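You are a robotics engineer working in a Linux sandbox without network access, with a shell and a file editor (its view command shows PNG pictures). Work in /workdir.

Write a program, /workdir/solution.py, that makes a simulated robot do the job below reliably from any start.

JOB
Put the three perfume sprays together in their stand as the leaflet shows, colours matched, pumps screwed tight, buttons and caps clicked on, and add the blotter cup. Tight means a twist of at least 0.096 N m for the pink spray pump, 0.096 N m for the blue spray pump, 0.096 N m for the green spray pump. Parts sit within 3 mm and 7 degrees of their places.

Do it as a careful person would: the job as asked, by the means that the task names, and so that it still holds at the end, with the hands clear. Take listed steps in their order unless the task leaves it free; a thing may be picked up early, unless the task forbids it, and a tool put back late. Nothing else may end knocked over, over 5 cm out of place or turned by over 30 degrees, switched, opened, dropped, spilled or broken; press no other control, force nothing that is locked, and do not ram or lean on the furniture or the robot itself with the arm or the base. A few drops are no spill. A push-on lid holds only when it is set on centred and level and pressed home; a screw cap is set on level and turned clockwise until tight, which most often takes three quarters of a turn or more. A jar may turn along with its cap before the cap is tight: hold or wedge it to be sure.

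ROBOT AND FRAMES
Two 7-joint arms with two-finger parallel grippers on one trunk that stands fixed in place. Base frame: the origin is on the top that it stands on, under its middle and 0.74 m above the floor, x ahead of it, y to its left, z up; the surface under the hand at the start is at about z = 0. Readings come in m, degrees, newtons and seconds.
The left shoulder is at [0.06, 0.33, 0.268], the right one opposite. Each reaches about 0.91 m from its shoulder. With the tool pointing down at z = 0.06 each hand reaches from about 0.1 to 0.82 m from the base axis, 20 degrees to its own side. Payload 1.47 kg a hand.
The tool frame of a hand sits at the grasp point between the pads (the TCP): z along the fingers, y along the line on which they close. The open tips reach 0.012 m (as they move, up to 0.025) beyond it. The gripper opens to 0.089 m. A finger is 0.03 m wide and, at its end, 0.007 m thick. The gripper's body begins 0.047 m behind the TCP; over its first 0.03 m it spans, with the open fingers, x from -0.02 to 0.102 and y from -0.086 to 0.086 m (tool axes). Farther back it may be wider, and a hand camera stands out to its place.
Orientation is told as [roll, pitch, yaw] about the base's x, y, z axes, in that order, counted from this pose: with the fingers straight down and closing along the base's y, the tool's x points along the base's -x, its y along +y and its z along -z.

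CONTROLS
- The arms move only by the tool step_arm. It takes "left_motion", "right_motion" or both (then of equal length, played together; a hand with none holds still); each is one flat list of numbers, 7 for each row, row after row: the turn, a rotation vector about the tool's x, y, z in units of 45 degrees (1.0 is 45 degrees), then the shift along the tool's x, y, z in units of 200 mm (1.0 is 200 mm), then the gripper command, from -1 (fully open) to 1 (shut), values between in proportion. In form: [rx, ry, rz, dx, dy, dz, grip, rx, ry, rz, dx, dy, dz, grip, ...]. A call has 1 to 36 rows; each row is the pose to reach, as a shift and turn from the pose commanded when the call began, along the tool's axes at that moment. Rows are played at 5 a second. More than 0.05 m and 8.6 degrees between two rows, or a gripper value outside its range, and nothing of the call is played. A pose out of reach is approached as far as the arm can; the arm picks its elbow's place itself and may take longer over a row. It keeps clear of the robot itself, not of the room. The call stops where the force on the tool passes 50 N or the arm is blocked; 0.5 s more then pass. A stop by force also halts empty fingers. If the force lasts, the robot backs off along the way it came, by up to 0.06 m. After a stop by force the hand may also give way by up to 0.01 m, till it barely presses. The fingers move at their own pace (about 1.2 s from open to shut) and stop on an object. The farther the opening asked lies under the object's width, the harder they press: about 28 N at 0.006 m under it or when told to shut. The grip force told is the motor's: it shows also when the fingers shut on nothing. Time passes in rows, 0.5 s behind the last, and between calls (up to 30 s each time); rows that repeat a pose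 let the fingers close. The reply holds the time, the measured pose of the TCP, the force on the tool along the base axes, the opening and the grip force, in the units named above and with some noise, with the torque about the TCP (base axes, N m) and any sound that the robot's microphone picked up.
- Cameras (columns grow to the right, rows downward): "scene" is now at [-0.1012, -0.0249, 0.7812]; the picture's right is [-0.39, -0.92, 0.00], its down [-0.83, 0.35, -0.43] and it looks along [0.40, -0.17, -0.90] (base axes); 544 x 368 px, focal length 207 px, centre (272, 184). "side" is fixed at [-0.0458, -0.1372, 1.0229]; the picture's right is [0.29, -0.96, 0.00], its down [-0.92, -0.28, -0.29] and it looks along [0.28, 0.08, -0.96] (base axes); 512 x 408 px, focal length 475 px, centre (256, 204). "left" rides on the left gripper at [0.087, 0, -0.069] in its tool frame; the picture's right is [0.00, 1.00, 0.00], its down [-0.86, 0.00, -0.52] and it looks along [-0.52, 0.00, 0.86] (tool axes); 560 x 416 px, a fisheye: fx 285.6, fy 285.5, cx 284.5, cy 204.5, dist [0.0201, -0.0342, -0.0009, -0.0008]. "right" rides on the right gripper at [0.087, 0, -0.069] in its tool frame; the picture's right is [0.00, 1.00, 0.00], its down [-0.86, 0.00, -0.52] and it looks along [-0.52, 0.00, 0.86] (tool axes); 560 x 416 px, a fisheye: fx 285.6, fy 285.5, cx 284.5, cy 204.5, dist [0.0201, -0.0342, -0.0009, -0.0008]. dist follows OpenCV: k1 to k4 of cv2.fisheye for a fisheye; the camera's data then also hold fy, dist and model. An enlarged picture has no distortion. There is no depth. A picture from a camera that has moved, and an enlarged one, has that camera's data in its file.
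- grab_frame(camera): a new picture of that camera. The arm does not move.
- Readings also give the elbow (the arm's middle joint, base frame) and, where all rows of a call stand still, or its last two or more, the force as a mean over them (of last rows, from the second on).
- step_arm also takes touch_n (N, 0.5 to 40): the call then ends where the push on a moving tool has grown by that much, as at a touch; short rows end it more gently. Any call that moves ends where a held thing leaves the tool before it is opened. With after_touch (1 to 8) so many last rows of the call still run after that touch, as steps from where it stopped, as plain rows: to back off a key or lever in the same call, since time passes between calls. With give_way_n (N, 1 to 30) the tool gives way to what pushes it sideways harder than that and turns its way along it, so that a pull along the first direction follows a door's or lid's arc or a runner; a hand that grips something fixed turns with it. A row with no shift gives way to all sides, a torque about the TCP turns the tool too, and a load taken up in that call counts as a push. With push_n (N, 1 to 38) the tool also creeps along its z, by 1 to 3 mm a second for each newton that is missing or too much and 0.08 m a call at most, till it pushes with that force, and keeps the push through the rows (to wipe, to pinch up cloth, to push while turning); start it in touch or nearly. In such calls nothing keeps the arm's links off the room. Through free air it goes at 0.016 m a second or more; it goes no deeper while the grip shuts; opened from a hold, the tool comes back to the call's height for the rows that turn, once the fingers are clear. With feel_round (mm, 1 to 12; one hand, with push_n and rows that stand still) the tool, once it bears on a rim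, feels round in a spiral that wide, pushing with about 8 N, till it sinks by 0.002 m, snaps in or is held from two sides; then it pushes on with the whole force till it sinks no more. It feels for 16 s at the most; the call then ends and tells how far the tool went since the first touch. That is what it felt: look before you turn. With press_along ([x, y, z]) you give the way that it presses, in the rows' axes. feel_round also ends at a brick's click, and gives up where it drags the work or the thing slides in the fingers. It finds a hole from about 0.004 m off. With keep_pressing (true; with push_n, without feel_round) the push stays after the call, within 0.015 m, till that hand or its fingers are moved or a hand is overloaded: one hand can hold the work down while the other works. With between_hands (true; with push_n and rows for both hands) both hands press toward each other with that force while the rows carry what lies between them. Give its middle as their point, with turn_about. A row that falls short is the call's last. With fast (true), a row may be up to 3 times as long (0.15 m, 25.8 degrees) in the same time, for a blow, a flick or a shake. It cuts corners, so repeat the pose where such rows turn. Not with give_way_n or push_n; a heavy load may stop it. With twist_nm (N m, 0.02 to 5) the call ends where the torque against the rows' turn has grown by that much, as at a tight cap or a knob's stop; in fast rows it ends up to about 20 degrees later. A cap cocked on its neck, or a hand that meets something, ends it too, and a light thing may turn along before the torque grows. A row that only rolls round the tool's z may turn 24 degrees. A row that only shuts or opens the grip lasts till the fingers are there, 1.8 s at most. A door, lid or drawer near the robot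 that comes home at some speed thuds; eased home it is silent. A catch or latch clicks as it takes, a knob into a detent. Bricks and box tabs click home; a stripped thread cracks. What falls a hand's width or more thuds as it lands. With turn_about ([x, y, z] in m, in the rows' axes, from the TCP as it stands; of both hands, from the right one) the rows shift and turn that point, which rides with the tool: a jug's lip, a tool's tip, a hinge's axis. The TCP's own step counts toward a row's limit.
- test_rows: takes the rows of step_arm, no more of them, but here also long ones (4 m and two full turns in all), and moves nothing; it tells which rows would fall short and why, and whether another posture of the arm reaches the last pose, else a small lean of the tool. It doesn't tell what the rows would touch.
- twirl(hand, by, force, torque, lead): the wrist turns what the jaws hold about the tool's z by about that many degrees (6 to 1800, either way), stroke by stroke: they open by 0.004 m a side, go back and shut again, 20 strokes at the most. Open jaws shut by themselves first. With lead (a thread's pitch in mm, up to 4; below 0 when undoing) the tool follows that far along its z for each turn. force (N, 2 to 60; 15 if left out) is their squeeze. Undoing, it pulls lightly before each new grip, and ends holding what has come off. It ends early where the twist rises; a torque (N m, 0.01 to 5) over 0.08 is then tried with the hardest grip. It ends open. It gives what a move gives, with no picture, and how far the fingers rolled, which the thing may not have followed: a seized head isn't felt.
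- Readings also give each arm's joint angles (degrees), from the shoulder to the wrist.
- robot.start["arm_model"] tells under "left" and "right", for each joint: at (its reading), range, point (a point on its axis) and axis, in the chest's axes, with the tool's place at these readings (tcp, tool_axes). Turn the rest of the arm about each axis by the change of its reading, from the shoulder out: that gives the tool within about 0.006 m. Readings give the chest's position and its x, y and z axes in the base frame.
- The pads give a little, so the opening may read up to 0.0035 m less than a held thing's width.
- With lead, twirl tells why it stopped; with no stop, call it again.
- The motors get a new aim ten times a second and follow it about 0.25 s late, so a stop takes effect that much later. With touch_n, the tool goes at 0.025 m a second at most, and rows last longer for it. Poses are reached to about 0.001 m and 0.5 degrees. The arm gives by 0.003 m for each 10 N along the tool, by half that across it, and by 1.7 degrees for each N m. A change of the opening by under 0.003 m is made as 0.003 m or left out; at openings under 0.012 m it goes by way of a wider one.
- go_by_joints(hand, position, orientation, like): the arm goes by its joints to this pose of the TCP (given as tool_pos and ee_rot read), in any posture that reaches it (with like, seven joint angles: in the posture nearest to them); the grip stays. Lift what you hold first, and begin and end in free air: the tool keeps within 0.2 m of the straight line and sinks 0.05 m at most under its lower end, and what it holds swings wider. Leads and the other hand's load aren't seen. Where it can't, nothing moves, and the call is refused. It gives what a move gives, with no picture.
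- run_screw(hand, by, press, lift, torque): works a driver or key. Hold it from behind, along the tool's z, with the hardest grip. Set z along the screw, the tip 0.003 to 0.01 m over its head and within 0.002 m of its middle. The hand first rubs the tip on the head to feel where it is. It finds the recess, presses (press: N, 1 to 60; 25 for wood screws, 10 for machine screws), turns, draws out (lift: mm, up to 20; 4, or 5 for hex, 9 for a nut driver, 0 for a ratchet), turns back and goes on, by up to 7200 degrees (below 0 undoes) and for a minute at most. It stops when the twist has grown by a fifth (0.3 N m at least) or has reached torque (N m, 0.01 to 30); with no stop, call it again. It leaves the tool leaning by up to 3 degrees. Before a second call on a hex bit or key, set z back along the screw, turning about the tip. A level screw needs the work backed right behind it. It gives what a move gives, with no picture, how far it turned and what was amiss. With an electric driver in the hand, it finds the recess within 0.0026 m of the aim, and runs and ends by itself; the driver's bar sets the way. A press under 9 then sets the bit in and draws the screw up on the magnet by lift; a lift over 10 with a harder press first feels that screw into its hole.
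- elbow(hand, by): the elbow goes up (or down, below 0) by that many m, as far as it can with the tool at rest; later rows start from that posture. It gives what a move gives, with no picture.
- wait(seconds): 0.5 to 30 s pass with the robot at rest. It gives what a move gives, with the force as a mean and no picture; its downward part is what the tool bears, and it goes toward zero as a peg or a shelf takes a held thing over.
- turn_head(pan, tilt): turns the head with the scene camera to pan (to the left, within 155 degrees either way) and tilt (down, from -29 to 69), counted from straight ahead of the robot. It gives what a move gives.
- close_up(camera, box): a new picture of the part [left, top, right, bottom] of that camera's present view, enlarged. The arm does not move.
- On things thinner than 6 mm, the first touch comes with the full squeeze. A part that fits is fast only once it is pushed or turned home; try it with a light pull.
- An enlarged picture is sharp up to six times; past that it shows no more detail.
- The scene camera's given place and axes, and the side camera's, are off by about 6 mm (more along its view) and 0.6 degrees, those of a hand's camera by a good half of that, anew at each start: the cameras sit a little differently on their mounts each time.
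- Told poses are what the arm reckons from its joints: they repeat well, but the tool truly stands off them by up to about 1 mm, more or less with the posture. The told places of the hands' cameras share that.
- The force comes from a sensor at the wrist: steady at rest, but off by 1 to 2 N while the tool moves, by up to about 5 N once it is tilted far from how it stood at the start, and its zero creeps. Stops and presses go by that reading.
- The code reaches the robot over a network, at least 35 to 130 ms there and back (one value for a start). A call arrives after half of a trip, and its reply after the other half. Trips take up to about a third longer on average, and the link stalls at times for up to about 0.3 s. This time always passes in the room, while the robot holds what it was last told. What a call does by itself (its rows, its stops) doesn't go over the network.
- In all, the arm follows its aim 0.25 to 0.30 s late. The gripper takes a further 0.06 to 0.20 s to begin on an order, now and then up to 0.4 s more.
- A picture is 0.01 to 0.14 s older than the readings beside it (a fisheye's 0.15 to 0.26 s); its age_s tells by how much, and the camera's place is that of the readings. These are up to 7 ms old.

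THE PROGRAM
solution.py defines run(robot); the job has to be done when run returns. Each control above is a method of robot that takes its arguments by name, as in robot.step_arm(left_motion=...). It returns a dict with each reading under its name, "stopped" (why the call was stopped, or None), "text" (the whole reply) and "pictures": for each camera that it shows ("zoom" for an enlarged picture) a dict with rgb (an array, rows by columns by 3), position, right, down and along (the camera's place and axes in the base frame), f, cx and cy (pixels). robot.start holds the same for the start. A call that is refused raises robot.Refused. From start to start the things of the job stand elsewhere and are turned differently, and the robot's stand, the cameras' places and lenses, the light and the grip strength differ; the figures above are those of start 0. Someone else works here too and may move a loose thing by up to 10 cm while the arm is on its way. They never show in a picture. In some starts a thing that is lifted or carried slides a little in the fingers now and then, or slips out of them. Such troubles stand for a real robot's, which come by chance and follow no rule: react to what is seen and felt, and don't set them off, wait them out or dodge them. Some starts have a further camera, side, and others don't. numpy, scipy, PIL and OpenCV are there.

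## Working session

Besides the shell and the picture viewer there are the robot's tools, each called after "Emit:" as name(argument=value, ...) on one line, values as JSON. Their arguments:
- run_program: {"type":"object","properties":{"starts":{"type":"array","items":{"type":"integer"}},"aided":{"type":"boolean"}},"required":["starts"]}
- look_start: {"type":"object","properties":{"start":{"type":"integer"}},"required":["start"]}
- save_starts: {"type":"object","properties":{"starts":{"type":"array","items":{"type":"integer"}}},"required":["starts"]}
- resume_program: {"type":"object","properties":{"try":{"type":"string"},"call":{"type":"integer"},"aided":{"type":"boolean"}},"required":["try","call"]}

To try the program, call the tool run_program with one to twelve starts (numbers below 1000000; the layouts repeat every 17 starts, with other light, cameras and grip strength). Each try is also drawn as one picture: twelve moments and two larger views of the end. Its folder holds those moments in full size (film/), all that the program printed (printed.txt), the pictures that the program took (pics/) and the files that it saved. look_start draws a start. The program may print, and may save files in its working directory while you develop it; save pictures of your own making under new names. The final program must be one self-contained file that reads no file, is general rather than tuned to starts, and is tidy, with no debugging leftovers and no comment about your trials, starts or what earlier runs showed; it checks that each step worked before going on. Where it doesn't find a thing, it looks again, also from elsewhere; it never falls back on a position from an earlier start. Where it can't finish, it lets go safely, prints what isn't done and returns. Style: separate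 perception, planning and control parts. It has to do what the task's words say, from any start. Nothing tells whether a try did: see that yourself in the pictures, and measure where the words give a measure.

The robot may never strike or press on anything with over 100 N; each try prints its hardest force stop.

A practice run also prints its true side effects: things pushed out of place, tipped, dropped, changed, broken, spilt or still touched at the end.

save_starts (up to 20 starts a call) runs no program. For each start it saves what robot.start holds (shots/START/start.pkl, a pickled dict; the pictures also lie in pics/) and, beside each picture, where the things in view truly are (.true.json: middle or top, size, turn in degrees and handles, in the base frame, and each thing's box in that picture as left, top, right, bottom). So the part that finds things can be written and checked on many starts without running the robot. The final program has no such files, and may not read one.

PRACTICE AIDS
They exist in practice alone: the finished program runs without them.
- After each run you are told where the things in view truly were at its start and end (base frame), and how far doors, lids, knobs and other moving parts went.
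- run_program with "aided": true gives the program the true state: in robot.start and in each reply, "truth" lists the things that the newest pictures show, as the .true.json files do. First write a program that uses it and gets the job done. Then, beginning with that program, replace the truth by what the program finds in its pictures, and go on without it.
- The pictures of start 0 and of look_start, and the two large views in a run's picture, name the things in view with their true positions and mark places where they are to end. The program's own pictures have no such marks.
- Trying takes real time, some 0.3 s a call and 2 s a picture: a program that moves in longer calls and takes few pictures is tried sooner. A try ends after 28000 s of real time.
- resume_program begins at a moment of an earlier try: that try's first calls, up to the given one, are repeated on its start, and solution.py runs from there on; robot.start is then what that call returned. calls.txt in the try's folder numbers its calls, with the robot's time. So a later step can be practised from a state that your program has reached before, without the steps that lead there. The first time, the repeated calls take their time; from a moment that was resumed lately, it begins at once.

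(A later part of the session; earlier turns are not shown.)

```bash
cd /workdir && wc -l src/*.py && ls dev
```

```text
    14 src/00_head.py
    93 src/10_geometry.py
    55 src/20_solids.py
   127 src/25_models.py
   168 src/30_view.py
   217 src/35_fit.py
   216 src/40_find.py
    93 src/45_world.py
    75 src/50_kinematics.py
    74 src/55_route.py
   208 src/60_grasp.py
   158 src/65_plan.py
   193 src/70_arm.py
   143 src/75_crew.py
   221 src/80_skills.py
   199 src/90_job.py
  2254 total
_state.py
a.png
b.png
build.py
calls.py
comp.py
ctl0.py
data.py
e1.py
e10.py
e11.py
e12.py
e13.py
e14.py
e15.py
e2.py
e3.py
e4.py
e5.py
e6.py
e7.py
e8.py
e9.py
ed.py
explib.py
explib2.py
found17.pkl
found18.pkl
found19.pkl
found20.pkl
found21.pkl
found22.pkl
found23.pkl
found24.pkl
found25.pkl
found26.pkl
found27.pkl
found28.pkl
found29.pkl
found3.pkl
found30.pkl
found31.pkl
found32.pkl
found33.pkl
hook.py
kin0.py
logs.py
m0.png
m1.png
m1.py
m2.py
m3.py
meas.py
mk.sh
mont.py
o1.txt
o2.txt
pics.py
replay.py
resume.py
setup0.py
show.py
spy.py
stats.py
survey0.py
survey1.py
t1.py
t10.py
t11.py
t12.py
t2.py
t20.py
t21.py
t22.py
t23.py
t24.py
t25.py
t26.py
t3.py
t4.py
t5.py
t6.py
t7.py
t8.py
t9.py
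truth.py
world22.pkl
world25.pkl
world29.pkl
world33.pkl
```

```bash
cd /workdir && cat src/00_head.py src/10_geometry.py src/20_solids.py src/45_world.py src/50_kinematics.py
```

```text
"""Assemble the perfume spray set with two arms and their hand cameras."""

import collections
import contextlib
import copy
import functools
import itertools

import cv2
import numpy as np
from scipy import ndimage
from scipy.spatial.transform import Rotation


# ----------------------------------------------------------------------------
# Geometry
# ----------------------------------------------------------------------------

X, Y, Z = np.eye(3)
FINGERS_DOWN = np.diag([-1.0, 1.0, -1.0])


def unit(vector):
    vector = np.asarray(vector, float)
    return vector / np.maximum(np.linalg.norm(vector, axis=-1, keepdims=True), 1e-12)


def turn(axis, degrees):
    return Rotation.from_rotvec(unit(axis) * np.radians(degrees)).as_matrix()


def nearest_axes(matrix):
    return Rotation.from_matrix(matrix).as_matrix()


def frame(axes=None, origin=(0, 0, 0)):
    pose = np.eye(4)
    if axes is not None:
        pose[:3, :3] = axes
    pose[:3, 3] = origin
    return pose


def inverse(pose):
    return frame(pose[:3, :3].T, -pose[:3, :3].T @ pose[:3, 3])


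def transform(pose, points):
    return np.asarray(points) @ pose[:3, :3].T + pose[:3, 3]


def shifted(pose, offset):
    return frame(pose[:3, :3], pose[:3, 3] + offset)


def heading(vector):
    return np.degrees(np.arctan2(vector[1], vector[0]))


def wrap(degrees):
    return (degrees + 180.0) % 360.0 - 180.0


def angle_between(a, b):
    return np.degrees(np.arccos(np.clip(unit(a) @ unit(b), -1, 1)))


def gap_between(a, b):
    """Distance (m) and turn (degrees) between two poses."""
    return (np.linalg.norm(a[:3, 3] - b[:3, 3]),
            np.degrees(Rotation.from_matrix(a[:3, :3].T @ b[:3, :3]).magnitude()))


def axes_along(z, x_hint=X):
    """Right-handed axes with the given z, and x as near to the hint as can be."""
    z = unit(z)
    y = np.cross(z, x_hint)
    y = unit(y if np.linalg.norm(y) > 1e-6 else np.cross(z, Y))
    return np.column_stack([np.cross(y, z), y, z])


def tool_axes(yaw, lean=0.0):
    """Fingers down, turned by yaw; a positive lean lifts the camera's side."""
    return turn(Z, yaw) @ turn(Y, lean) @ FINGERS_DOWN


def lattice(reach, step, dimensions=2):
    """Shifts spread evenly over a disc in the level plane, or over a ball."""
    line = np.arange(-round(reach / step), round(reach / step) + 1) * step
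    shifts = np.stack(np.meshgrid(line, line, line if dimensions == 3 else 0), -1).reshape(-1, 3)
    return shifts[np.linalg.norm(shifts, axis=1) <= reach + 1e-9]


def blend(a, b, share):
    spin = Rotation.from_matrix(a[:3, :3].T @ b[:3, :3]).as_rotvec()
    return frame(a[:3, :3] @ Rotation.from_rotvec(spin * share).as_matrix(),
                 a[:3, 3] + share * (b[:3, 3] - a[:3, 3]))


def subdivide(poses, length, degrees):
    """The poses after the first, with more in between so that no step is too long."""
    steps = []
    for a, b in zip(poses, poses[1:]):
        distance, angle = gap_between(a, b)
        count = max(1, int(np.ceil(max(distance / length, angle / degrees))))
        steps += [blend(a, b, k / count) for k in range(1, count + 1)]
    return steps


# ----------------------------------------------------------------------------
# Solids: the convex pieces that every model is made of
# ----------------------------------------------------------------------------

class Box:
    def __init__(self, x, y, z, paint=None, rounding=0.0):
        low, high = np.array([x, y, z], float).T
        self.centre, self.half = (low + high) / 2, (high - low) / 2
        self.paint, self.rounding = paint, rounding
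        self.radius = np.linalg.norm(self.half)
        signs = np.array(list(itertools.product((-1, 1), repeat=3)))
        bulges = unit([b for b in itertools.product((0, 1), repeat=3) if any(b)])
        corners = self.half - rounding + rounding * bulges[:7 if rounding else 1]
        self.vertices = self.centre + (signs[:, None] * corners).reshape(-1, 3)

    def distance(self, points):
        over = np.abs(points - self.centre) - self.half + self.rounding
        return (np.linalg.norm(np.maximum(over, 0), axis=-1)
                + np.minimum(over.max(axis=-1), 0) - self.rounding)

    def skin(self, spacing):
        """Points spread over the surface."""
        lines = [np.linspace(-h, h, int(np.ceil(2 * h / spacing)) + 1) for h in self.half]
        grid = np.stack(np.meshgrid(*lines), -1).reshape(-1, 3)
        return self.centre + grid[np.isclose(np.abs(grid), self.half).any(axis=1)]


class Cylinder:
    """Round about the z axis."""

    def __init__(self, r, z, paint=None, rounding=0.0):
        self.r, self.z, self.paint = r, z, paint
        self.centre, self.half = Z * np.mean(z), (z[1] - z[0]) / 2
        self.radius = np.hypot(r, self.half)
        inset = 0.3 * rounding
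        profile = {(r - rounding, 0), (r - inset, inset), (r, rounding)}
        self.vertices = np.vstack([self.ring(radius, end, 48) for radius, rise in sorted(profile)
                                   for end in (z[0] + rise, z[1] - rise)])

    @staticmethod
    def ring(r, z, count):
        angles = np.arange(count) * 2 * np.pi / count
        return np.column_stack([r * np.cos(angles), r * np.sin(angles), np.full(count, z)])

    def distance(self, points):
        side = np.hypot(points[..., 0], points[..., 1]) - self.r
        end = np.abs(points[..., 2] - self.centre[2]) - self.half
        return np.hypot(np.maximum(side, 0), np.maximum(end, 0)) + np.minimum(np.maximum(side, end), 0)

    def skin(self, spacing):
        count = 4 * int(np.ceil(np.pi * self.r / 2 / spacing))
        levels = np.linspace(*self.z, int(np.ceil(2 * self.half / spacing)) + 1)
        return np.vstack([self.ring(self.r, z, count) for z in levels] + [np.outer(self.z, Z)])


# ----------------------------------------------------------------------------
# Perception: what is known of the table
# ----------------------------------------------------------------------------

class Clutter:
    """Everything that has no model, as a height map and the distances to it."""

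    LEVELS = np.concatenate([np.arange(0, 0.04, 0.004), np.arange(0.04, 0.1, 0.01), np.arange(0.1, 0.45, 0.019)])
    CHART = Chart(*WORK_AREA, 0.003)

    def __init__(self, heights=None):
        self.heights = np.full(self.CHART.size[::-1], TALLEST) if heights is None else heights
        beside = [cv2.distanceTransform((self.heights < max(z, 0.001)).astype(np.uint8), cv2.DIST_L2, cv2.DIST_MASK_PRECISE)
                  for z in self.LEVELS]
        beside = np.clip((np.array(beside) - 0.5) * self.CHART.cell, -0.001, 0.2) ** 2
        self.distances = np.sqrt([(beside[:k + 1] + np.float32((z - self.LEVELS[:k + 1, None, None]) ** 2)).min(axis=0)
                                  for k, z in enumerate(self.LEVELS)])

    @classmethod
    def carve(cls, views, known):
        """Whatever no view can see the table through, the known things aside, counts as taken."""
        foreign, labels = 255, []
        for view in views:
            label = np.where(view.score("table") > 0.5, 1, foreign).astype(np.uint8)
            for thing in sorted(known, key=lambda thing: transform(thing.pose, thing.vertices)[:, 2].max()):
                top = transform(thing.pose, thing.vertices)[:, 2].max()
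                view.paint_over(label, thing, 2 + int(np.searchsorted(cls.LEVELS, top)),
                                int(1.5 + 0.003 * view.f / np.linalg.norm(view.eye - thing.centre)))
            labels.append(np.where(view.score("table") > 0.5, 1, label) * view.unblocked)
        heights = np.zeros(cls.CHART.size[::-1])
        standing = np.ones(heights.shape, bool)
        for k, z in list(enumerate(cls.LEVELS))[1:]:
            seen = np.array([cls.CHART.warp(view, label, z, cv2.INTER_NEAREST) for view, label in zip(views, labels)])
            free, taken = ((seen > 0) & (seen <= k + 1)).sum(axis=0), (seen == foreign).sum(axis=0)
            if k == 1:
                standing = (taken > 3 * free + 0.3 * ((seen > 1).sum(axis=0) - taken)) | (seen == 0).all(axis=0)
                standing = ndimage.binary_opening(standing, np.ones((2, 2)))
            else:
                standing &= taken >= 6 * free
            heights[standing] = min(cls.LEVELS[k + 1], TALLEST)
            if z > TALLEST:
                break
        return cls(ndimage.grey_closing(heights, 3))

    def cleared_round(self, part, views, known):
        """The map, less what newer views show to be free round a part."""
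        near = np.linalg.norm((self.CHART.places() - part.centre)[..., :2], axis=-1) < part.radius + 0.04
        return Clutter(np.where(near, np.minimum(self.heights, self.carve(views, known).heights), self.heights))

    def distance(self, points):
        cells = (points[..., :2] - self.CHART.low) / self.CHART.cell
        levels = np.interp(points[..., 2], self.LEVELS, np.arange(len(self.LEVELS)))
        return ndimage.map_coordinates(self.distances, [levels, cells[..., 1], cells[..., 0]], order=1, mode="nearest")


class World:
    def __init__(self, shoulders):
        self.fixtures = robot_fixtures(shoulders)
        self.things, self.last_seen = {}, {}
        self.pockets = {}
        self.clutter = Clutter()
        self.back = WORK_AREA[1][0]      # x of the table's far edge, where the wall rises

    def __getitem__(self, name):
        return self.things[name]

    def __contains__(self, name):
        return name in self.things

    def put(self, thing):
        self.things[thing.name] = thing
        return thing

    def forget(self, name):
        if name in self.things:
            self.last_seen[name] = self.things.pop(name)

    def others(self, *names):
        return [thing for thing in self.things.values() if thing.name not in names] + self.fixtures

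    def clearance(self, points, ignored=(), reach=0.03):
        """Each point's distance to the nearest obstacle but the table, exact up to the reach."""
        flat = points.reshape(-1, 3)
        distances, things = np.minimum(self.clutter.distance(flat), self.back - flat[:, 0]), self.others(*ignored)
        centres = np.array([thing.centre for thing in things])
        radii = np.array([thing.radius for thing in things]) + reach
        nearby = 2 * centres @ flat.T - np.einsum("ij,ij->i", flat, flat) > ((centres ** 2).sum(axis=1) - radii ** 2)[:, None]
        for thing, near in zip(things, nearby):
            if near.any():
                distances[near] = np.minimum(distances[near], thing.distance(flat[near]))
        return distances.reshape(points.shape[:-1])


# ----------------------------------------------------------------------------
# Planning: the arms' kinematics
# ----------------------------------------------------------------------------

class Chain:
    """One arm's joints (radians). Every method works on many postures at once."""

    LIMITS = np.radians([(-130, 130), (-75, 80), (-60, 60), (45, 170), (-150, 150), (-70, 135), (-155, 155)])

    def __init__(self, start, hand):
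        model = start["arm_model"][hand]
        chest = frame(np.array(start["chest axes"]).T, start["chest position"])
        self.rest = np.radians(model["at"])
        self.points = transform(chest, model["point"])
        self.axes = unit(np.array(model["axis"]) @ chest[:3, :3].T)
        self.tool = chest @ frame(nearest_axes(np.transpose(model["tool_axes"])), model["tcp"])
        self.shoulder = self.points[1]
        self.sense = np.sign(self.axes[0, 2])

    def forward(self, joints):
        """Tool poses, and each joint's axis and a point on it."""
        spin, shift = np.tile(np.eye(3), (len(joints), 1, 1)), np.zeros((len(joints), 3))
        axes, points = [], []
        for axis, point, angle in zip(self.axes, self.points, (joints - self.rest).T[..., None, None]):
            axes.append(spin @ axis)
            points.append(spin @ point + shift)
            cross = np.cross(np.eye(3), axis)
            spin = spin @ (np.eye(3) + np.sin(angle) * cross + (1 - np.cos(angle)) * (cross @ cross))
            shift = points[-1] - spin @ point
        poses = np.tile(np.eye(4), (len(joints), 1, 1))
        poses[:, :3, :3], poses[:, :3, 3] = spin, shift
        return poses @ self.tool, np.stack(axes, 1), np.stack(points, 1)

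    def first_guess(self, goals):
        """Elbow up, arm turned toward the wrist, camera turned as the goal has it."""
        wrist = goals[:, :3, 3] - 0.2 * goals[:, :3, 2] - self.shoulder
        azimuth = heading(wrist.T)
        camera_side = goals[:, :3, 0] + goals[:, :3, 2] * (goals[:, 2, 0] / (1 - goals[:, 2, 2] + 1e-6))[:, None]
        joints = np.tile([0.0, -10, 0, 120, 0, 50, 0], (len(goals), 1))
        joints[:, 0] = self.sense * azimuth
        joints[:, 6] = -self.sense * wrap(heading(camera_side.T) - azimuth)
        return np.radians(joints)

    def solve(self, goals, guess=None, steps=30):
        """Postures for the goals, and which of them are reached."""
        goals = np.asarray(goals)
        joints = self.first_guess(goals) if guess is None else np.array(guess)
        for step in range(steps):
            joints = np.clip(joints, *self.LIMITS.T)
            poses, axes, points = self.forward(joints)
            twist = Rotation.from_matrix(goals[:, :3, :3] @ poses[:, :3, :3].swapaxes(1, 2)).as_rotvec()
            error = np.hstack([goals[:, :3, 3] - poses[:, :3, 3], 0.3 * twist])
            slopes = np.concatenate([np.cross(axes, poses[:, None, :3, 3] - points), 0.3 * axes], axis=2)
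            change = joints * (0, 0, -0.3 * (step < steps - 6), 0, 0, 0, 0)
            rest = error[..., None] - slopes.swapaxes(1, 2) @ change[..., None]
            change += (slopes @ np.linalg.solve(slopes.swapaxes(1, 2) @ slopes + 2e-4 * np.eye(6), rest))[..., 0]
            joints = joints + change * 0.5 / np.maximum(np.abs(change).max(axis=1, keepdims=True), 0.5)
        return joints, np.linalg.norm(error, axis=1) < 0.0005

    def links(self, joints):
        """Balls that cover wrist and forearm: centres and radii."""
        poses, axes, points = self.forward(joints)
        elbow, wrist = points[:, 3], points[:, 5]
        back = axes[:, 4] * np.sign(np.sum(axes[:, 4] * (elbow - wrist), axis=1, keepdims=True))
        centres = ([poses[:, :3, 3] - depth * poses[:, :3, 2] for depth in (0.2, 0.23, 0.26)]
                   + [wrist + side * axes[:, 5] for side in (-0.025, 0.025)]
                   + [wrist + length * back for length in np.arange(1, 7) * 0.05])
        return np.stack(centres, axis=1), np.array([0.045] * 3 + [0.05] * 2 + [0.055] * 6)

    def strain(self, joints):
        """Grows as a posture nears the joints' limits."""
        room = np.degrees(np.minimum(joints - self.LIMITS[:, 0], self.LIMITS[:, 1] - joints))
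        return (ramp(room, 25, 0) ** 2).sum(axis=1) + 0.2 * (joints[:, 4] ** 2 + 0.2 * joints[:, 6] ** 2)
```

```bash
cd /workdir && cat src/55_route.py src/60_grasp.py
```

```text
# ----------------------------------------------------------------------------
# Planning: clearance and routes
# ----------------------------------------------------------------------------

CRUISE = 0.36
WALL_GAP = 0.04
STATIONS = ((-70, 0.26), (-42, 0.40), (-25, 0.24), (-15, 0.46), (20, 0.42), (30, 0.24), (70, 0.3))
PARKING = (50, 0.42, 0)


def station_pose(chain, azimuth, radius, lean=20):
    """A place to look from. The azimuth counts outward, away from the other arm."""
    azimuth *= np.sign(chain.shoulder[1])
    return frame(tool_axes(azimuth + 180, lean), chain.shoulder * (1, 1, 0) + turn(Z, azimuth) @ (radius, 0, CRUISE))


def carried(poses, points):
    """The points, given in a moving frame, at each of its poses."""
    poses = np.asarray(poses)
    return points @ poses[:, :3, :3].swapaxes(1, 2) + poses[:, None, :3, 3]


@functools.lru_cache(maxsize=None)
def finger_skin(*openings):
    """Points on the fingers, the closer together the nearer the tips."""
    return np.vstack([solid.skin(0.004 if k < 4 else 0.009)
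                      for opening in openings for k, solid in enumerate(finger_solids(opening))])


BODY_SKIN = np.vstack([solid.skin(0.014) for solid in GRIPPER_BODY])


def body_clearance(world, tools, ignored=(), coarseness=1):
    """For each tool pose, the room round the gripper's body and camera, less an allowance."""
    points = carried(tools, BODY_SKIN[::coarseness])
    return np.minimum(world.clearance(points, ignored), points[..., 2]).min(axis=1) - 0.004


def link_clearance(world, chain, joints, ignored=()):
    """For each posture, the room round wrist and forearm, less an allowance."""
    centres, radii = chain.links(joints)
    return (np.minimum(world.clearance(centres, ignored, 0.1), centres[..., 2]) - radii).min(axis=1) - 0.008


def plan_route(world, chain, joints, start, goal, openings, held=None):
    """Poses that lead up, across (well off the wall) and down to the goal, and the posture there.

    held is the thing in the hand, placed in the tool's frame.
    """
    ignored = (held.name,) if held else ()
    load = [transform(held.pose, solid.skin(0.01)) for solid in held.solids] if held else []
    skin = np.vstack([finger_skin(*np.round(openings, 2))[::3]] + load)
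    levels = np.array([start[2, 3], np.clip(start[2, 3], goal[2, 3], goal[2, 3] + 0.06)])
    for height in np.append(np.arange(levels.min(), CRUISE, 0.03), CRUISE):
        heights = np.maximum(levels, height)
        ends = [shifted(pose, (z - pose[2, 3]) * Z) for pose, z in zip((start, goal), heights)]
        (first, last), _ = chain.solve(ends, [joints, chain.solve([goal])[0][0]])
        shares = np.linspace(0, 1, 2 + int(np.abs(last - first).max() / 0.1))[:, None]
        postures = first + shares * (last - first)
        across = chain.forward(postures)[0]
        across[:, 2, 3] = np.linspace(*heights, len(across))
        centres, radii = chain.links(postures)
        farthest = np.maximum(carried(across, np.vstack([skin, BODY_SKIN]))[..., 0].max(axis=1), (centres[..., 0] + radii).max(axis=1))
        across[:, 0, 3] -= np.maximum(farthest + WALL_GAP - world.back, 0)
        across[[0, -1]] = ends
        postures = chain.solve(across, postures, 8)[0]
        points = carried(across, skin)
        room = np.min([np.minimum(world.clearance(points, ignored), points[..., 2]).min(axis=1),
                       body_clearance(world, across, ignored), link_clearance(world, chain, postures, ignored)], axis=0)
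        if room.min() > 0.018 or (room.min() > 0.006 and room.min() >= min(room[0], room[-1]) - 0.001):
            break
    return list(across) + [goal], last


# ----------------------------------------------------------------------------
# Planning: how to hold a part where it lies and where it is to go
# ----------------------------------------------------------------------------

SPINS = np.array([frame(turn(Z, angle)) for angle in range(0, 360, 15)])
LEANS = tuple(range(-165, 181, 15))
ALL_ROUND = tuple(range(len(SPINS)))
UPWARD = np.outer((0.04, 0.09, 0.15), Z)

# Where the pads may bear: a stretch along the part's axis, the width there, the spins that suit, and a cost.
GRIP_SITES = {
    "bottle": [(0.022, 0.05, 0.0238, (0, 12), 0), (0.022, 0.05, 0.0358, (6, 18), 0.1)],
    "pump": [(0, COLLAR_TOP, 0.0242, ALL_ROUND, 0), (COLLAR_TOP, CROWN_TOP, 0.0168, ALL_ROUND, 2.5),
             (TUBE_END, TUBE_END + 0.016, 0.003, ALL_ROUND, 3.5)],
    "button": [(0, 0.013, 0.013, ALL_ROUND, 0)],
    "cap": [(0, 0.027, 0.024, ALL_ROUND, 0)],
    "cup": [(0.022, 0.052, 0.0336, ALL_ROUND, 0)],
}

# pose: the tool in the part's frame, before it is spun about the part's axis
Grip = collections.namedtuple("Grip", "cost lean pose width spins")
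# empty, loaded: the ways out from the tool's pose, as offsets, without and with the part
Hold = collections.namedtuple("Hold", "cost tool opening empty loaded")
# goal: the part at the pose that it is taken to
Transfer = collections.namedtuple("Transfer", "cost hand grip pick place goal")
Visit = collections.namedtuple("Visit", "hand hold")


def grip_pose(lean, height, width, across, depth):
    """The tool's pose at which the part's axis, at this height, lies so far across the pads and so deep in them."""
    axes = tool_axes(0, lean)
    return frame(axes, height * Z - axes @ (across, 0, fingertip(width) - depth))


@functools.lru_cache(maxsize=None)
def grips_for(kind):
    """Every sound way to hold this kind of part; the more of it lies well inside the pads, the cheaper."""
    part, grips = Thing(kind, pose=frame()), []
    for (low, high, width, spins, cost), lean in itertools.product(GRIP_SITES[kind], LEANS):
        line = np.outer(np.linspace(low, high, 20), Z)
        skin = np.vstack([finger_skin(width), BODY_SKIN + 0.003 * Z])
        for across, depth in itertools.product(np.arange(-4, 5) * 0.003, (1.5, 3, 4.5, 6, 7.5, 9, 10.5, 13, 16)):
            pose = grip_pose(lean, (low + high) / 2, width, across, depth / 1000)
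            x, _, z = transform(inverse(pose), line).T
            inside = ramp(np.abs(x), 0.0145, 0.010) * ramp(fingertip(width) - z, 0.0005, 0.005)
            borne = inside.mean() * (high - low) / min(high - low, 0.022)
            if borne > 0.4 and part.distance(transform(pose, skin)).min() > -0.0002:
                grips.append(Grip(cost + 2.5 * (1 - min(borne, 1)) + 25 * abs(across) + 0.01 * abs(depth - 11),
                                  lean, pose, width, spins))
    return grips


def working_grip(part):
    """From straight above: round a pump's collar to screw it, else with shut fingertips on the top to press it."""
    if part.kind == "pump":
        return Grip(0, 0, grip_pose(0, 0.002, 0.0242, 0, 0), 0.0242, ALL_ROUND)
    return Grip(0, 0, grip_pose(0, part.vertices[:, 2].max(), 0, 0, 0), 0.0, ALL_ROUND)


def clamped(part, tool, meant):
    """The part in the tool's frame, once the pads have centred and squared it to the pose that was meant."""
    seen = inverse(tool) @ part.pose
    pivot, middle = (transform(pose, part.solids[0].centre) for pose in (meant, seen))
    pitch = Rotation.from_matrix(seen[:3, :3] @ meant[:3, :3].T).as_rotvec() * Y
    return part.at(nudged(meant, np.append((middle - pivot) * (1, 0, 1), pitch), pivot))


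def crowding(room):
    return 2.5 * ramp(room, 0.007, 0.0012) ** 2 if room > 0.0012 else np.inf


class Berth:
    """The ways in which one arm can hold a part at one pose.

    With a lift the part gets there straight down from that high; without, it has to be got out.
    vetoes are tool poses at which the arm has failed.
    """

    def __init__(self, world, hand, chain, vetoes, part, grips, lift, cost):
        self.world, self.hand, self.part, self.lift = world, hand, part, lift
        self.ignored = (part.name,)
        self.load = transform(part.pose, np.vstack([solid.skin(0.004) for solid in part.solids]))
        samples = {grip.lean: grip.pose for grip in sorted(grips, key=lambda grip: -grip.cost)}
        tools = np.concatenate([part.pose @ SPINS @ pose for pose in samples.values()])
        self.rough = dict(zip(samples, cost + self.rate(chain, tools, vetoes).reshape(len(samples), -1)))
        self.least = {key: self.rough[key[0]][list(key[1])].min() for key in {(grip.lean, grip.spins) for grip in grips}}
        self.holds = {}

    def rate(self, chain, tools, vetoes):
        """The cost of posture, tilt and view at each tool pose; the exact place in the pads hardly bears on them."""
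        tilt = np.degrees(np.arccos(np.clip(-tools[:, 2, 2], -1, 1)))
        sight = tools[:, :3, :3] @ unit((0.087, 0, -0.085))
        costs = 0.5 * (tilt / 45) ** 2 + 1.2 * ramp(sight[:, 2], 0.55, 0.1)
        for veto in vetoes:
            angle = np.degrees(np.arccos(np.clip((np.einsum("nij,ij->n", tools[:, :3, :3], veto[:3, :3]) - 1) / 2, -1, 1)))
            alike = np.linalg.norm(tools[:, :3, 3] - veto[:3, 3], axis=1) < 0.04
            costs[alike] += np.where(angle < 7, np.inf, 1.2 * ramp(angle, 40, 10))[alike]
        live = np.isfinite(costs) & (tilt < 92) & (np.abs(tools[:, 2, 1]) < 0.55)
        if live.any():
            live[live] = body_clearance(self.world, tools[live], self.ignored, 5) > -0.012
        if live.any():
            joints, reached = chain.solve(tools[live])
            room = link_clearance(self.world, chain, joints, self.ignored)
            backed_off = tools[live]
            backed_off[:, :3, 3] += 0.04 * Z - 0.05 * backed_off[:, :3, 2]
            costs[live] += 1.5 * ~chain.solve(backed_off, joints, 8)[1]
            costs[live] += np.where(reached & (room > 0), chain.strain(joints) + ramp(room, 0.02, 0) ** 2
                                    + self.blocked(tools[live]) + self.trespass(chain, joints, tools[live]), np.inf)
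        return np.where(live, costs, np.inf)

    def trespass(self, chain, joints, tools):
        """A cost for coming near the other arm's base, which the robot gives a wide berth."""
        centres, radii = chain.links(joints)
        base = max(self.world.fixtures[1:], key=lambda base: np.linalg.norm(base.centre - chain.shoulder))
        room = np.minimum((base.distance(centres) - radii).min(axis=1), base.distance(carried(tools, BODY_SKIN[::5])).min(axis=1))
        return 5 * ramp(room, 0.11, 0.02) ** 2

    def blocked(self, tools):
        """A cost for each tool pose from which the camera can't see the part."""
        eyes = carried(tools, np.array([(0.087, 0, -0.069)]))
        middle = transform(self.part.pose, self.part.solids[0].centre)
        rays = middle + unit(eyes - middle) * np.arange(0.015, 0.09, 0.005)[:, None]
        return ramp(self.world.clearance(rays, self.ignored).min(axis=1), 0.005, -0.002) * 1.5

    def finger_room(self, tools, opening, around_part):
        """The room round the fingers at each tool pose; none where they come too near the table."""
        points, room = carried(tools, finger_skin(opening)), np.full(len(tools), -1.0)
        aloft = points[..., 2].min(axis=1) > 0.0018
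        if aloft.any():
            room[aloft] = self.world.clearance(points[aloft], self.ignored, 0.01).min(axis=1)
            if around_part:
                room[aloft] = np.minimum(room[aloft], self.part.distance(points[aloft]).min(axis=1) + 0.001)
        return room

    def way_out(self, tool, opening, ways, loaded):
        """The roomiest of the ways (lists of offsets), earlier ones preferred, with its cost."""
        best = (np.inf, None)
        for k, way in enumerate(ways):
            corners = [np.zeros(3), *way]
            offsets = np.vstack([np.linspace(a, b, 2 + int(np.linalg.norm(b - a) / 0.008))[1:]
                                 for a, b in zip(corners, corners[1:])] + [way[-1] + UPWARD])
            tools = np.array([shifted(tool, offset) for offset in offsets])
            room = self.finger_room(tools, opening, not loaded).min()
            if room > 0.0012 and loaded and not self.lift:
                room = min(room, 0.002 + self.world.clearance(self.load + offsets[:, None], self.ignored, 0.01).min())
            if room > 0.0012 and body_clearance(self.world, tools, self.ignored).min() > 0:
                best = min(best, (crowding(room) + 0.3 * min(k, 2), way), key=lambda option: option[0])
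            if best[0] < 0.3 * (k + 1):
                break
        return best

    def hold(self, grip, bound=np.inf):
        """The best spin, opening and ways in and out for this grip; None if there is none within the bound."""
        best, searched = self.holds.get(id(grip), (None, 0))
        if best is None and searched < bound:
            best = self.search(grip, bound)
            self.holds[id(grip)] = best, bound
        return best if best and best.cost < bound else None

    def search(self, grip, bound):
        spins = np.array([k for k in grip.spins if self.rough[grip.lean][k] < bound], int)
        tools = self.part.pose @ SPINS[spins] @ grip.pose
        fitting = self.finger_room(tools, grip.width, False) > 0.0012
        spins, tools = spins[fitting], tools[fitting]
        if not len(spins):
            return None
        body = body_clearance(self.world, tools, self.ignored)
        costs = np.where(body > 0, self.rough[grip.lean][spins] + ramp(body, 0.015, 0) ** 2, np.inf)
        options = []
        for opening in (grip.width + 0.014, grip.width + 0.006) if grip.width else (0.0,):
            room = self.finger_room(tools, opening, bool(grip.width))
            options += [(cost, crowding(free), tool, opening) for cost, free, tool in zip(costs, room, tools)]
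        best = None
        for cost, tight, tool, opening in sorted(options, key=lambda option: option[0] + option[1]):
            if cost + tight >= bound:
                break
            level = [unit(way * (1, 1, 0)) for way in (-tool[:3, 2], tool[:3, 0], -tool[:3, 0], tool[:3, 1], -tool[:3, 1])]
            ways = [[-0.06 * tool[:3, 2]], [0.06 * Z]] + [[0.04 * way, 0.04 * way + 0.03 * Z] for way in level[:3]]
            empty_cost, empty = self.way_out(tool, opening, ways, False)
            if cost + max(tight, empty_cost) >= bound:
                continue
            ways = [[(self.lift or 0.06) * Z]]
            if not self.lift:
                ways += [[0.003 * Z, 0.003 * Z + 0.035 * way, 0.06 * Z + 0.035 * way] for way in level]
            loaded_cost, loaded = self.way_out(tool, grip.width, ways, True)
            cost += max(tight, empty_cost, loaded_cost)
            if cost < bound:
                best, bound = Hold(cost, tool, opening, empty, loaded), cost
        return best


def best_transfer(sources, targets, bound):
    """The cheapest way for one hand to take the part from one of its berths to another; or None."""
    options = [(grip.cost, source.least[grip.lean, grip.spins], target.least[grip.lean, grip.spins], grip, source, target)
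               for source, target in itertools.product(sources, targets) if source.hand == target.hand
               for grip in grips_for(source.part.kind)]
    best = None
    for cost, least_pick, least_place, grip, source, target in sorted(options, key=lambda option: sum(option[:3])):
        if cost + least_pick + least_place >= bound - 0.05:
            break
        pick = source.hold(grip, bound - cost - least_place)
        place = pick and target.hold(grip, bound - cost - pick.cost)
        if place:
            best = Transfer(cost + pick.cost + place.cost, source.hand, grip, pick, place, target.part)
            bound = best.cost
    return best
```

```bash
cd /workdir && cat src/65_plan.py
```

```text
# ----------------------------------------------------------------------------
# Planning: where each part belongs, and how to get it there
# ----------------------------------------------------------------------------

# Heights of a part's foot over the pocket's floor: when it is home, when it rests loose, and when it meets its seat.
# Up to leeway over loose, it can't be resting on a rim. drops: how far over its lowest place a hand may leave it.
Seat = collections.namedtuple("Seat", "home loose rim leeway drops")
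SEATS = {
    "bottle": Seat(0.0, 0.0, STAND_TOP - POCKET_FLOOR, 0.007, (0,)),
    "pump": Seat(COLLAR_HOME, COLLAR_HOME + 0.006, BOTTLE_TOP - TUBE_END, 0.006, (0, 0.002, 0.004)),
    "button": Seat(COLLAR_HOME + CROWN_TOP, COLLAR_HOME + 0.0261, COLLAR_HOME + STEM_TOP, 0.001, (0, 0.003)),
    "cap": Seat(COLLAR_HOME + COLLAR_TOP, COLLAR_HOME + 0.0145, COLLAR_HOME + CROWN_TOP + 0.013, 0.003, (0, 0.002)),
    "cup": Seat(0.0, 0.0, STAND_TOP - POCKET_FLOOR, 0.007, (0,)),
}
PUSH_ON = ("button", "cap")


def support_of(part):
    """The name of the thing that tells where the part's seat is."""
    return f"{part.colour} pump" if part.kind in PUSH_ON else "stand"


def seat_pose(world, part, height):
    support = world[support_of(part)]
    if support.kind == "stand":
        return support.pose @ frame(origin=(world.pockets.get(part.colour, CUP_POCKET), 0, POCKET_FLOOR + height))
    return shifted(support.pose, (height - COLLAR_HOME) * Z)


def seat_offset(world, part):
    return transform(inverse(seat_pose(world, part, 0)), part.pose[:3, 3])


def is_on_seat(world, part):
    seat, (x, y, z) = SEATS[part.kind], seat_offset(world, part)
    return np.hypot(x, y) < 0.003 and seat.home - 0.003 < z < seat.loose + 0.005 and angle_between(part.axis, Z) < 10


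def sight_on_seat(world, part, view):
    """The part as this view shows it on its seat, at some height between home and loose; or None."""
    seat = SEATS[part.kind]
    model = Thing(part.kind, part.colour, solids=solids_of(part.kind, part.colour, STAND_TOP - POCKET_FLOOR))
    others = world.others(part.name, "stand", *[f"{part.colour} {kind}" for kind in ("pump", "button") if part.kind == "cap"])
    places = [model.at(seat_pose(world, part, height)) for height in np.linspace(seat.home, seat.loose + 0.001, 15)]
    fit = max((fit_across(place, view, others, 0.002) for place in places[::7]), key=lambda fit: fit.agreement)
    sight = unit(model.at(fit.pose).centre - view.eye)
    misses = [np.linalg.norm(np.cross(place.centre - view.eye, sight)) for place in places]
    return part.at(places[np.argmin(misses)].pose) if fit.agreement > (0.3 if part.kind == "cup" else 0.45) and min(misses) < 0.0025 else None


def open_spots(world, part, goal, shunned, count=8):
    """Places on the table with much room round them, near the part and its goal, and away from the shunned poses."""
    places = Chart((0.1, -0.6), (0.55, 0.75), 0.025).places().reshape(-1, 3)
    low, high = (world.clearance(places + z * Z, (part.name,), 0.2) for z in (0.005, 0.15))
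    detour = sum(np.linalg.norm((places - end) * (1, 1, 0), axis=1) for end in (part.centre, goal))
    merits = np.where(low > part.radius + 0.015, ramp(low, 0, 0.09) + ramp(high, 0.05, 0.22) - detour, -np.inf)
    for pose in shunned:
        merits[np.linalg.norm(places - pose[:3, 3], axis=1) < 0.06] -= 0.5
    spots = []
    while len(spots) < count and np.isfinite(merits.max()):
        spots.append(places[np.argmax(merits)])
        merits[np.linalg.norm(places - spots[-1], axis=1) < 0.09] = -np.inf
    return spots


def resting_places(part, spot):
    """The part at the spot in each way that it can be set down: standing the right way up, or lying."""
    yaws = [turn(Z, yaw) for yaw in range(0, 360, 30)]
    standing = yaws[:{"bottle": 6, "pump": 0}.get(part.kind, 1)]
    sides = (0, 90) if part.kind == "bottle" else (0,)
    lying = [yaw @ turn(Y, 90) @ turn(Z, side) for yaw in yaws for side in sides]
    return [rested(part, axes, spot, 0.0) for axes in standing + lying]


def leaning_places(rest):
    """Poses from which a button that is let go tips over into this one."""
    hinges = [turn(Z, yaw) @ Y for yaw in range(0, 360, 30)] if rest.axis[2] > 0.5 else [np.cross(Z, rest.axis)]
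    return [rested(rest, turn(hinge, 30) @ rest.pose[:3, :3], rest.centre, 0.0) for hinge in hinges]


class Planner:
    DEAREST = 16.0       # a plan that costs more is not tried
    GOOD_ENOUGH = 5.5    # a direct plan below this cost is taken at once

    def __init__(self, world, chains):
        self.world, self.chains = world, chains
        self.vetoes = {hand: [] for hand in chains}
        self.busy_hand = HANDS[0]
        self.set_downs = collections.Counter()

    def forgive(self):
        for vetoes in self.vetoes.values():
            vetoes.clear()

    def berths(self, part, lift=None, cost=0.0, grips=None, hands=HANDS):
        return [Berth(self.world, hand, self.chains[hand], self.vetoes[hand], part, grips or grips_for(part.kind),
                      lift, cost + 0.15 * (hand != self.busy_hand)) for hand in hands]

    def transfer(self, part):
        """The part's next move: onto its seat, or to a place on the table from where that is easier; or None."""
        seat = SEATS[part.kind]
        sources = self.berths(part)
        lowest = seat.home if part.kind in PUSH_ON else seat.loose
        targets = [berth for drop in seat.drops for berth in self.berths(
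            part.at(seat_pose(self.world, part, lowest + drop)), seat.rim + 0.008 - lowest - drop, 400 * drop)]
        best = best_transfer(sources, targets, self.DEAREST)
        if best and best.cost < self.GOOD_ENOUGH + 2 * self.set_downs[part.name]:
            return best
        spots = open_spots(self.world, part, targets[0].part.centre, sum(self.vetoes.values(), []))
        return self.detour(sources, targets, spots, best) or self.step_aside(sources, spots)

    def set_down(self, sources, rest, bound):
        """The cheapest move to a place on the table. The fingers are too wide to turn a button all the way there."""
        tipped = rest.kind == "button" and abs(rest.axis[2] - sources[0].part.axis[2]) > 0.5
        places = leaning_places(rest) if tipped else [rest]
        return best_transfer(sources, [berth for place in places for berth in self.berths(place, 0.03)], min(bound, self.DEAREST))

    def detour(self, sources, targets, spots, best):
        """The first of two moves by way of one of the spots, if they beat the best move so far."""
        bound = best.cost if best else 2 * self.DEAREST
        hands = sorted({berth.hand for berth in targets if np.isfinite(min(berth.least.values()))})
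        for tried, spot in enumerate(spots):
            if tried > 2 and best:
                break
            onward = [(best_transfer(self.berths(rest, hands=hands), targets, min(bound - 2, self.DEAREST)), rest)
                      for rest in resting_places(sources[0].part, spot)]
            for second, rest in sorted((pair for pair in onward if pair[0]), key=lambda pair: pair[0].cost)[:6]:
                first = self.set_down(sources, rest, bound - second.cost - 1.5)
                if first:
                    best, bound = first, first.cost + second.cost + 1.5
        return best

    def step_aside(self, sources, spots):
        """Any move that takes the part into the open, as upright as it can be got; or None."""
        best = None
        for tried, spot in enumerate(spots):
            for rest in resting_places(sources[0].part, spot) if tried < 3 or not best else []:
                lying = 4 * (1 - rest.axis[2])
                move = self.set_down(sources, rest, best.cost - lying if best else np.inf)
                best = move._replace(cost=move.cost + lying) if move else best
        return best

    def visit(self, part):
        """The hand and the hold with which to work on a part where it sits; or None."""
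        grip = working_grip(part)
        visits = [Visit(berth.hand, berth.hold(grip, self.DEAREST)) for berth in self.berths(part, 0.001, grips=[grip])]
        return min((visit for visit in visits if visit.hold), key=lambda visit: visit.hold.cost, default=None)

    def put_down(self, hand, part, grip):
        """A place on the table for the part in the hand: the part there and the hold; or None."""
        for spot in open_spots(self.world, part, self.chains[hand].shoulder + 0.35 * X, self.vetoes[hand]):
            holds = [(rest, self.berths(rest, 0.03, grips=[grip], hands=[hand])[0].hold(grip, self.DEAREST))
                     for rest in resting_places(part, spot)]
            if any(hold for _, hold in holds):
                return min((pair for pair in holds if pair[1]), key=lambda pair: pair[1].cost)
        return None
```

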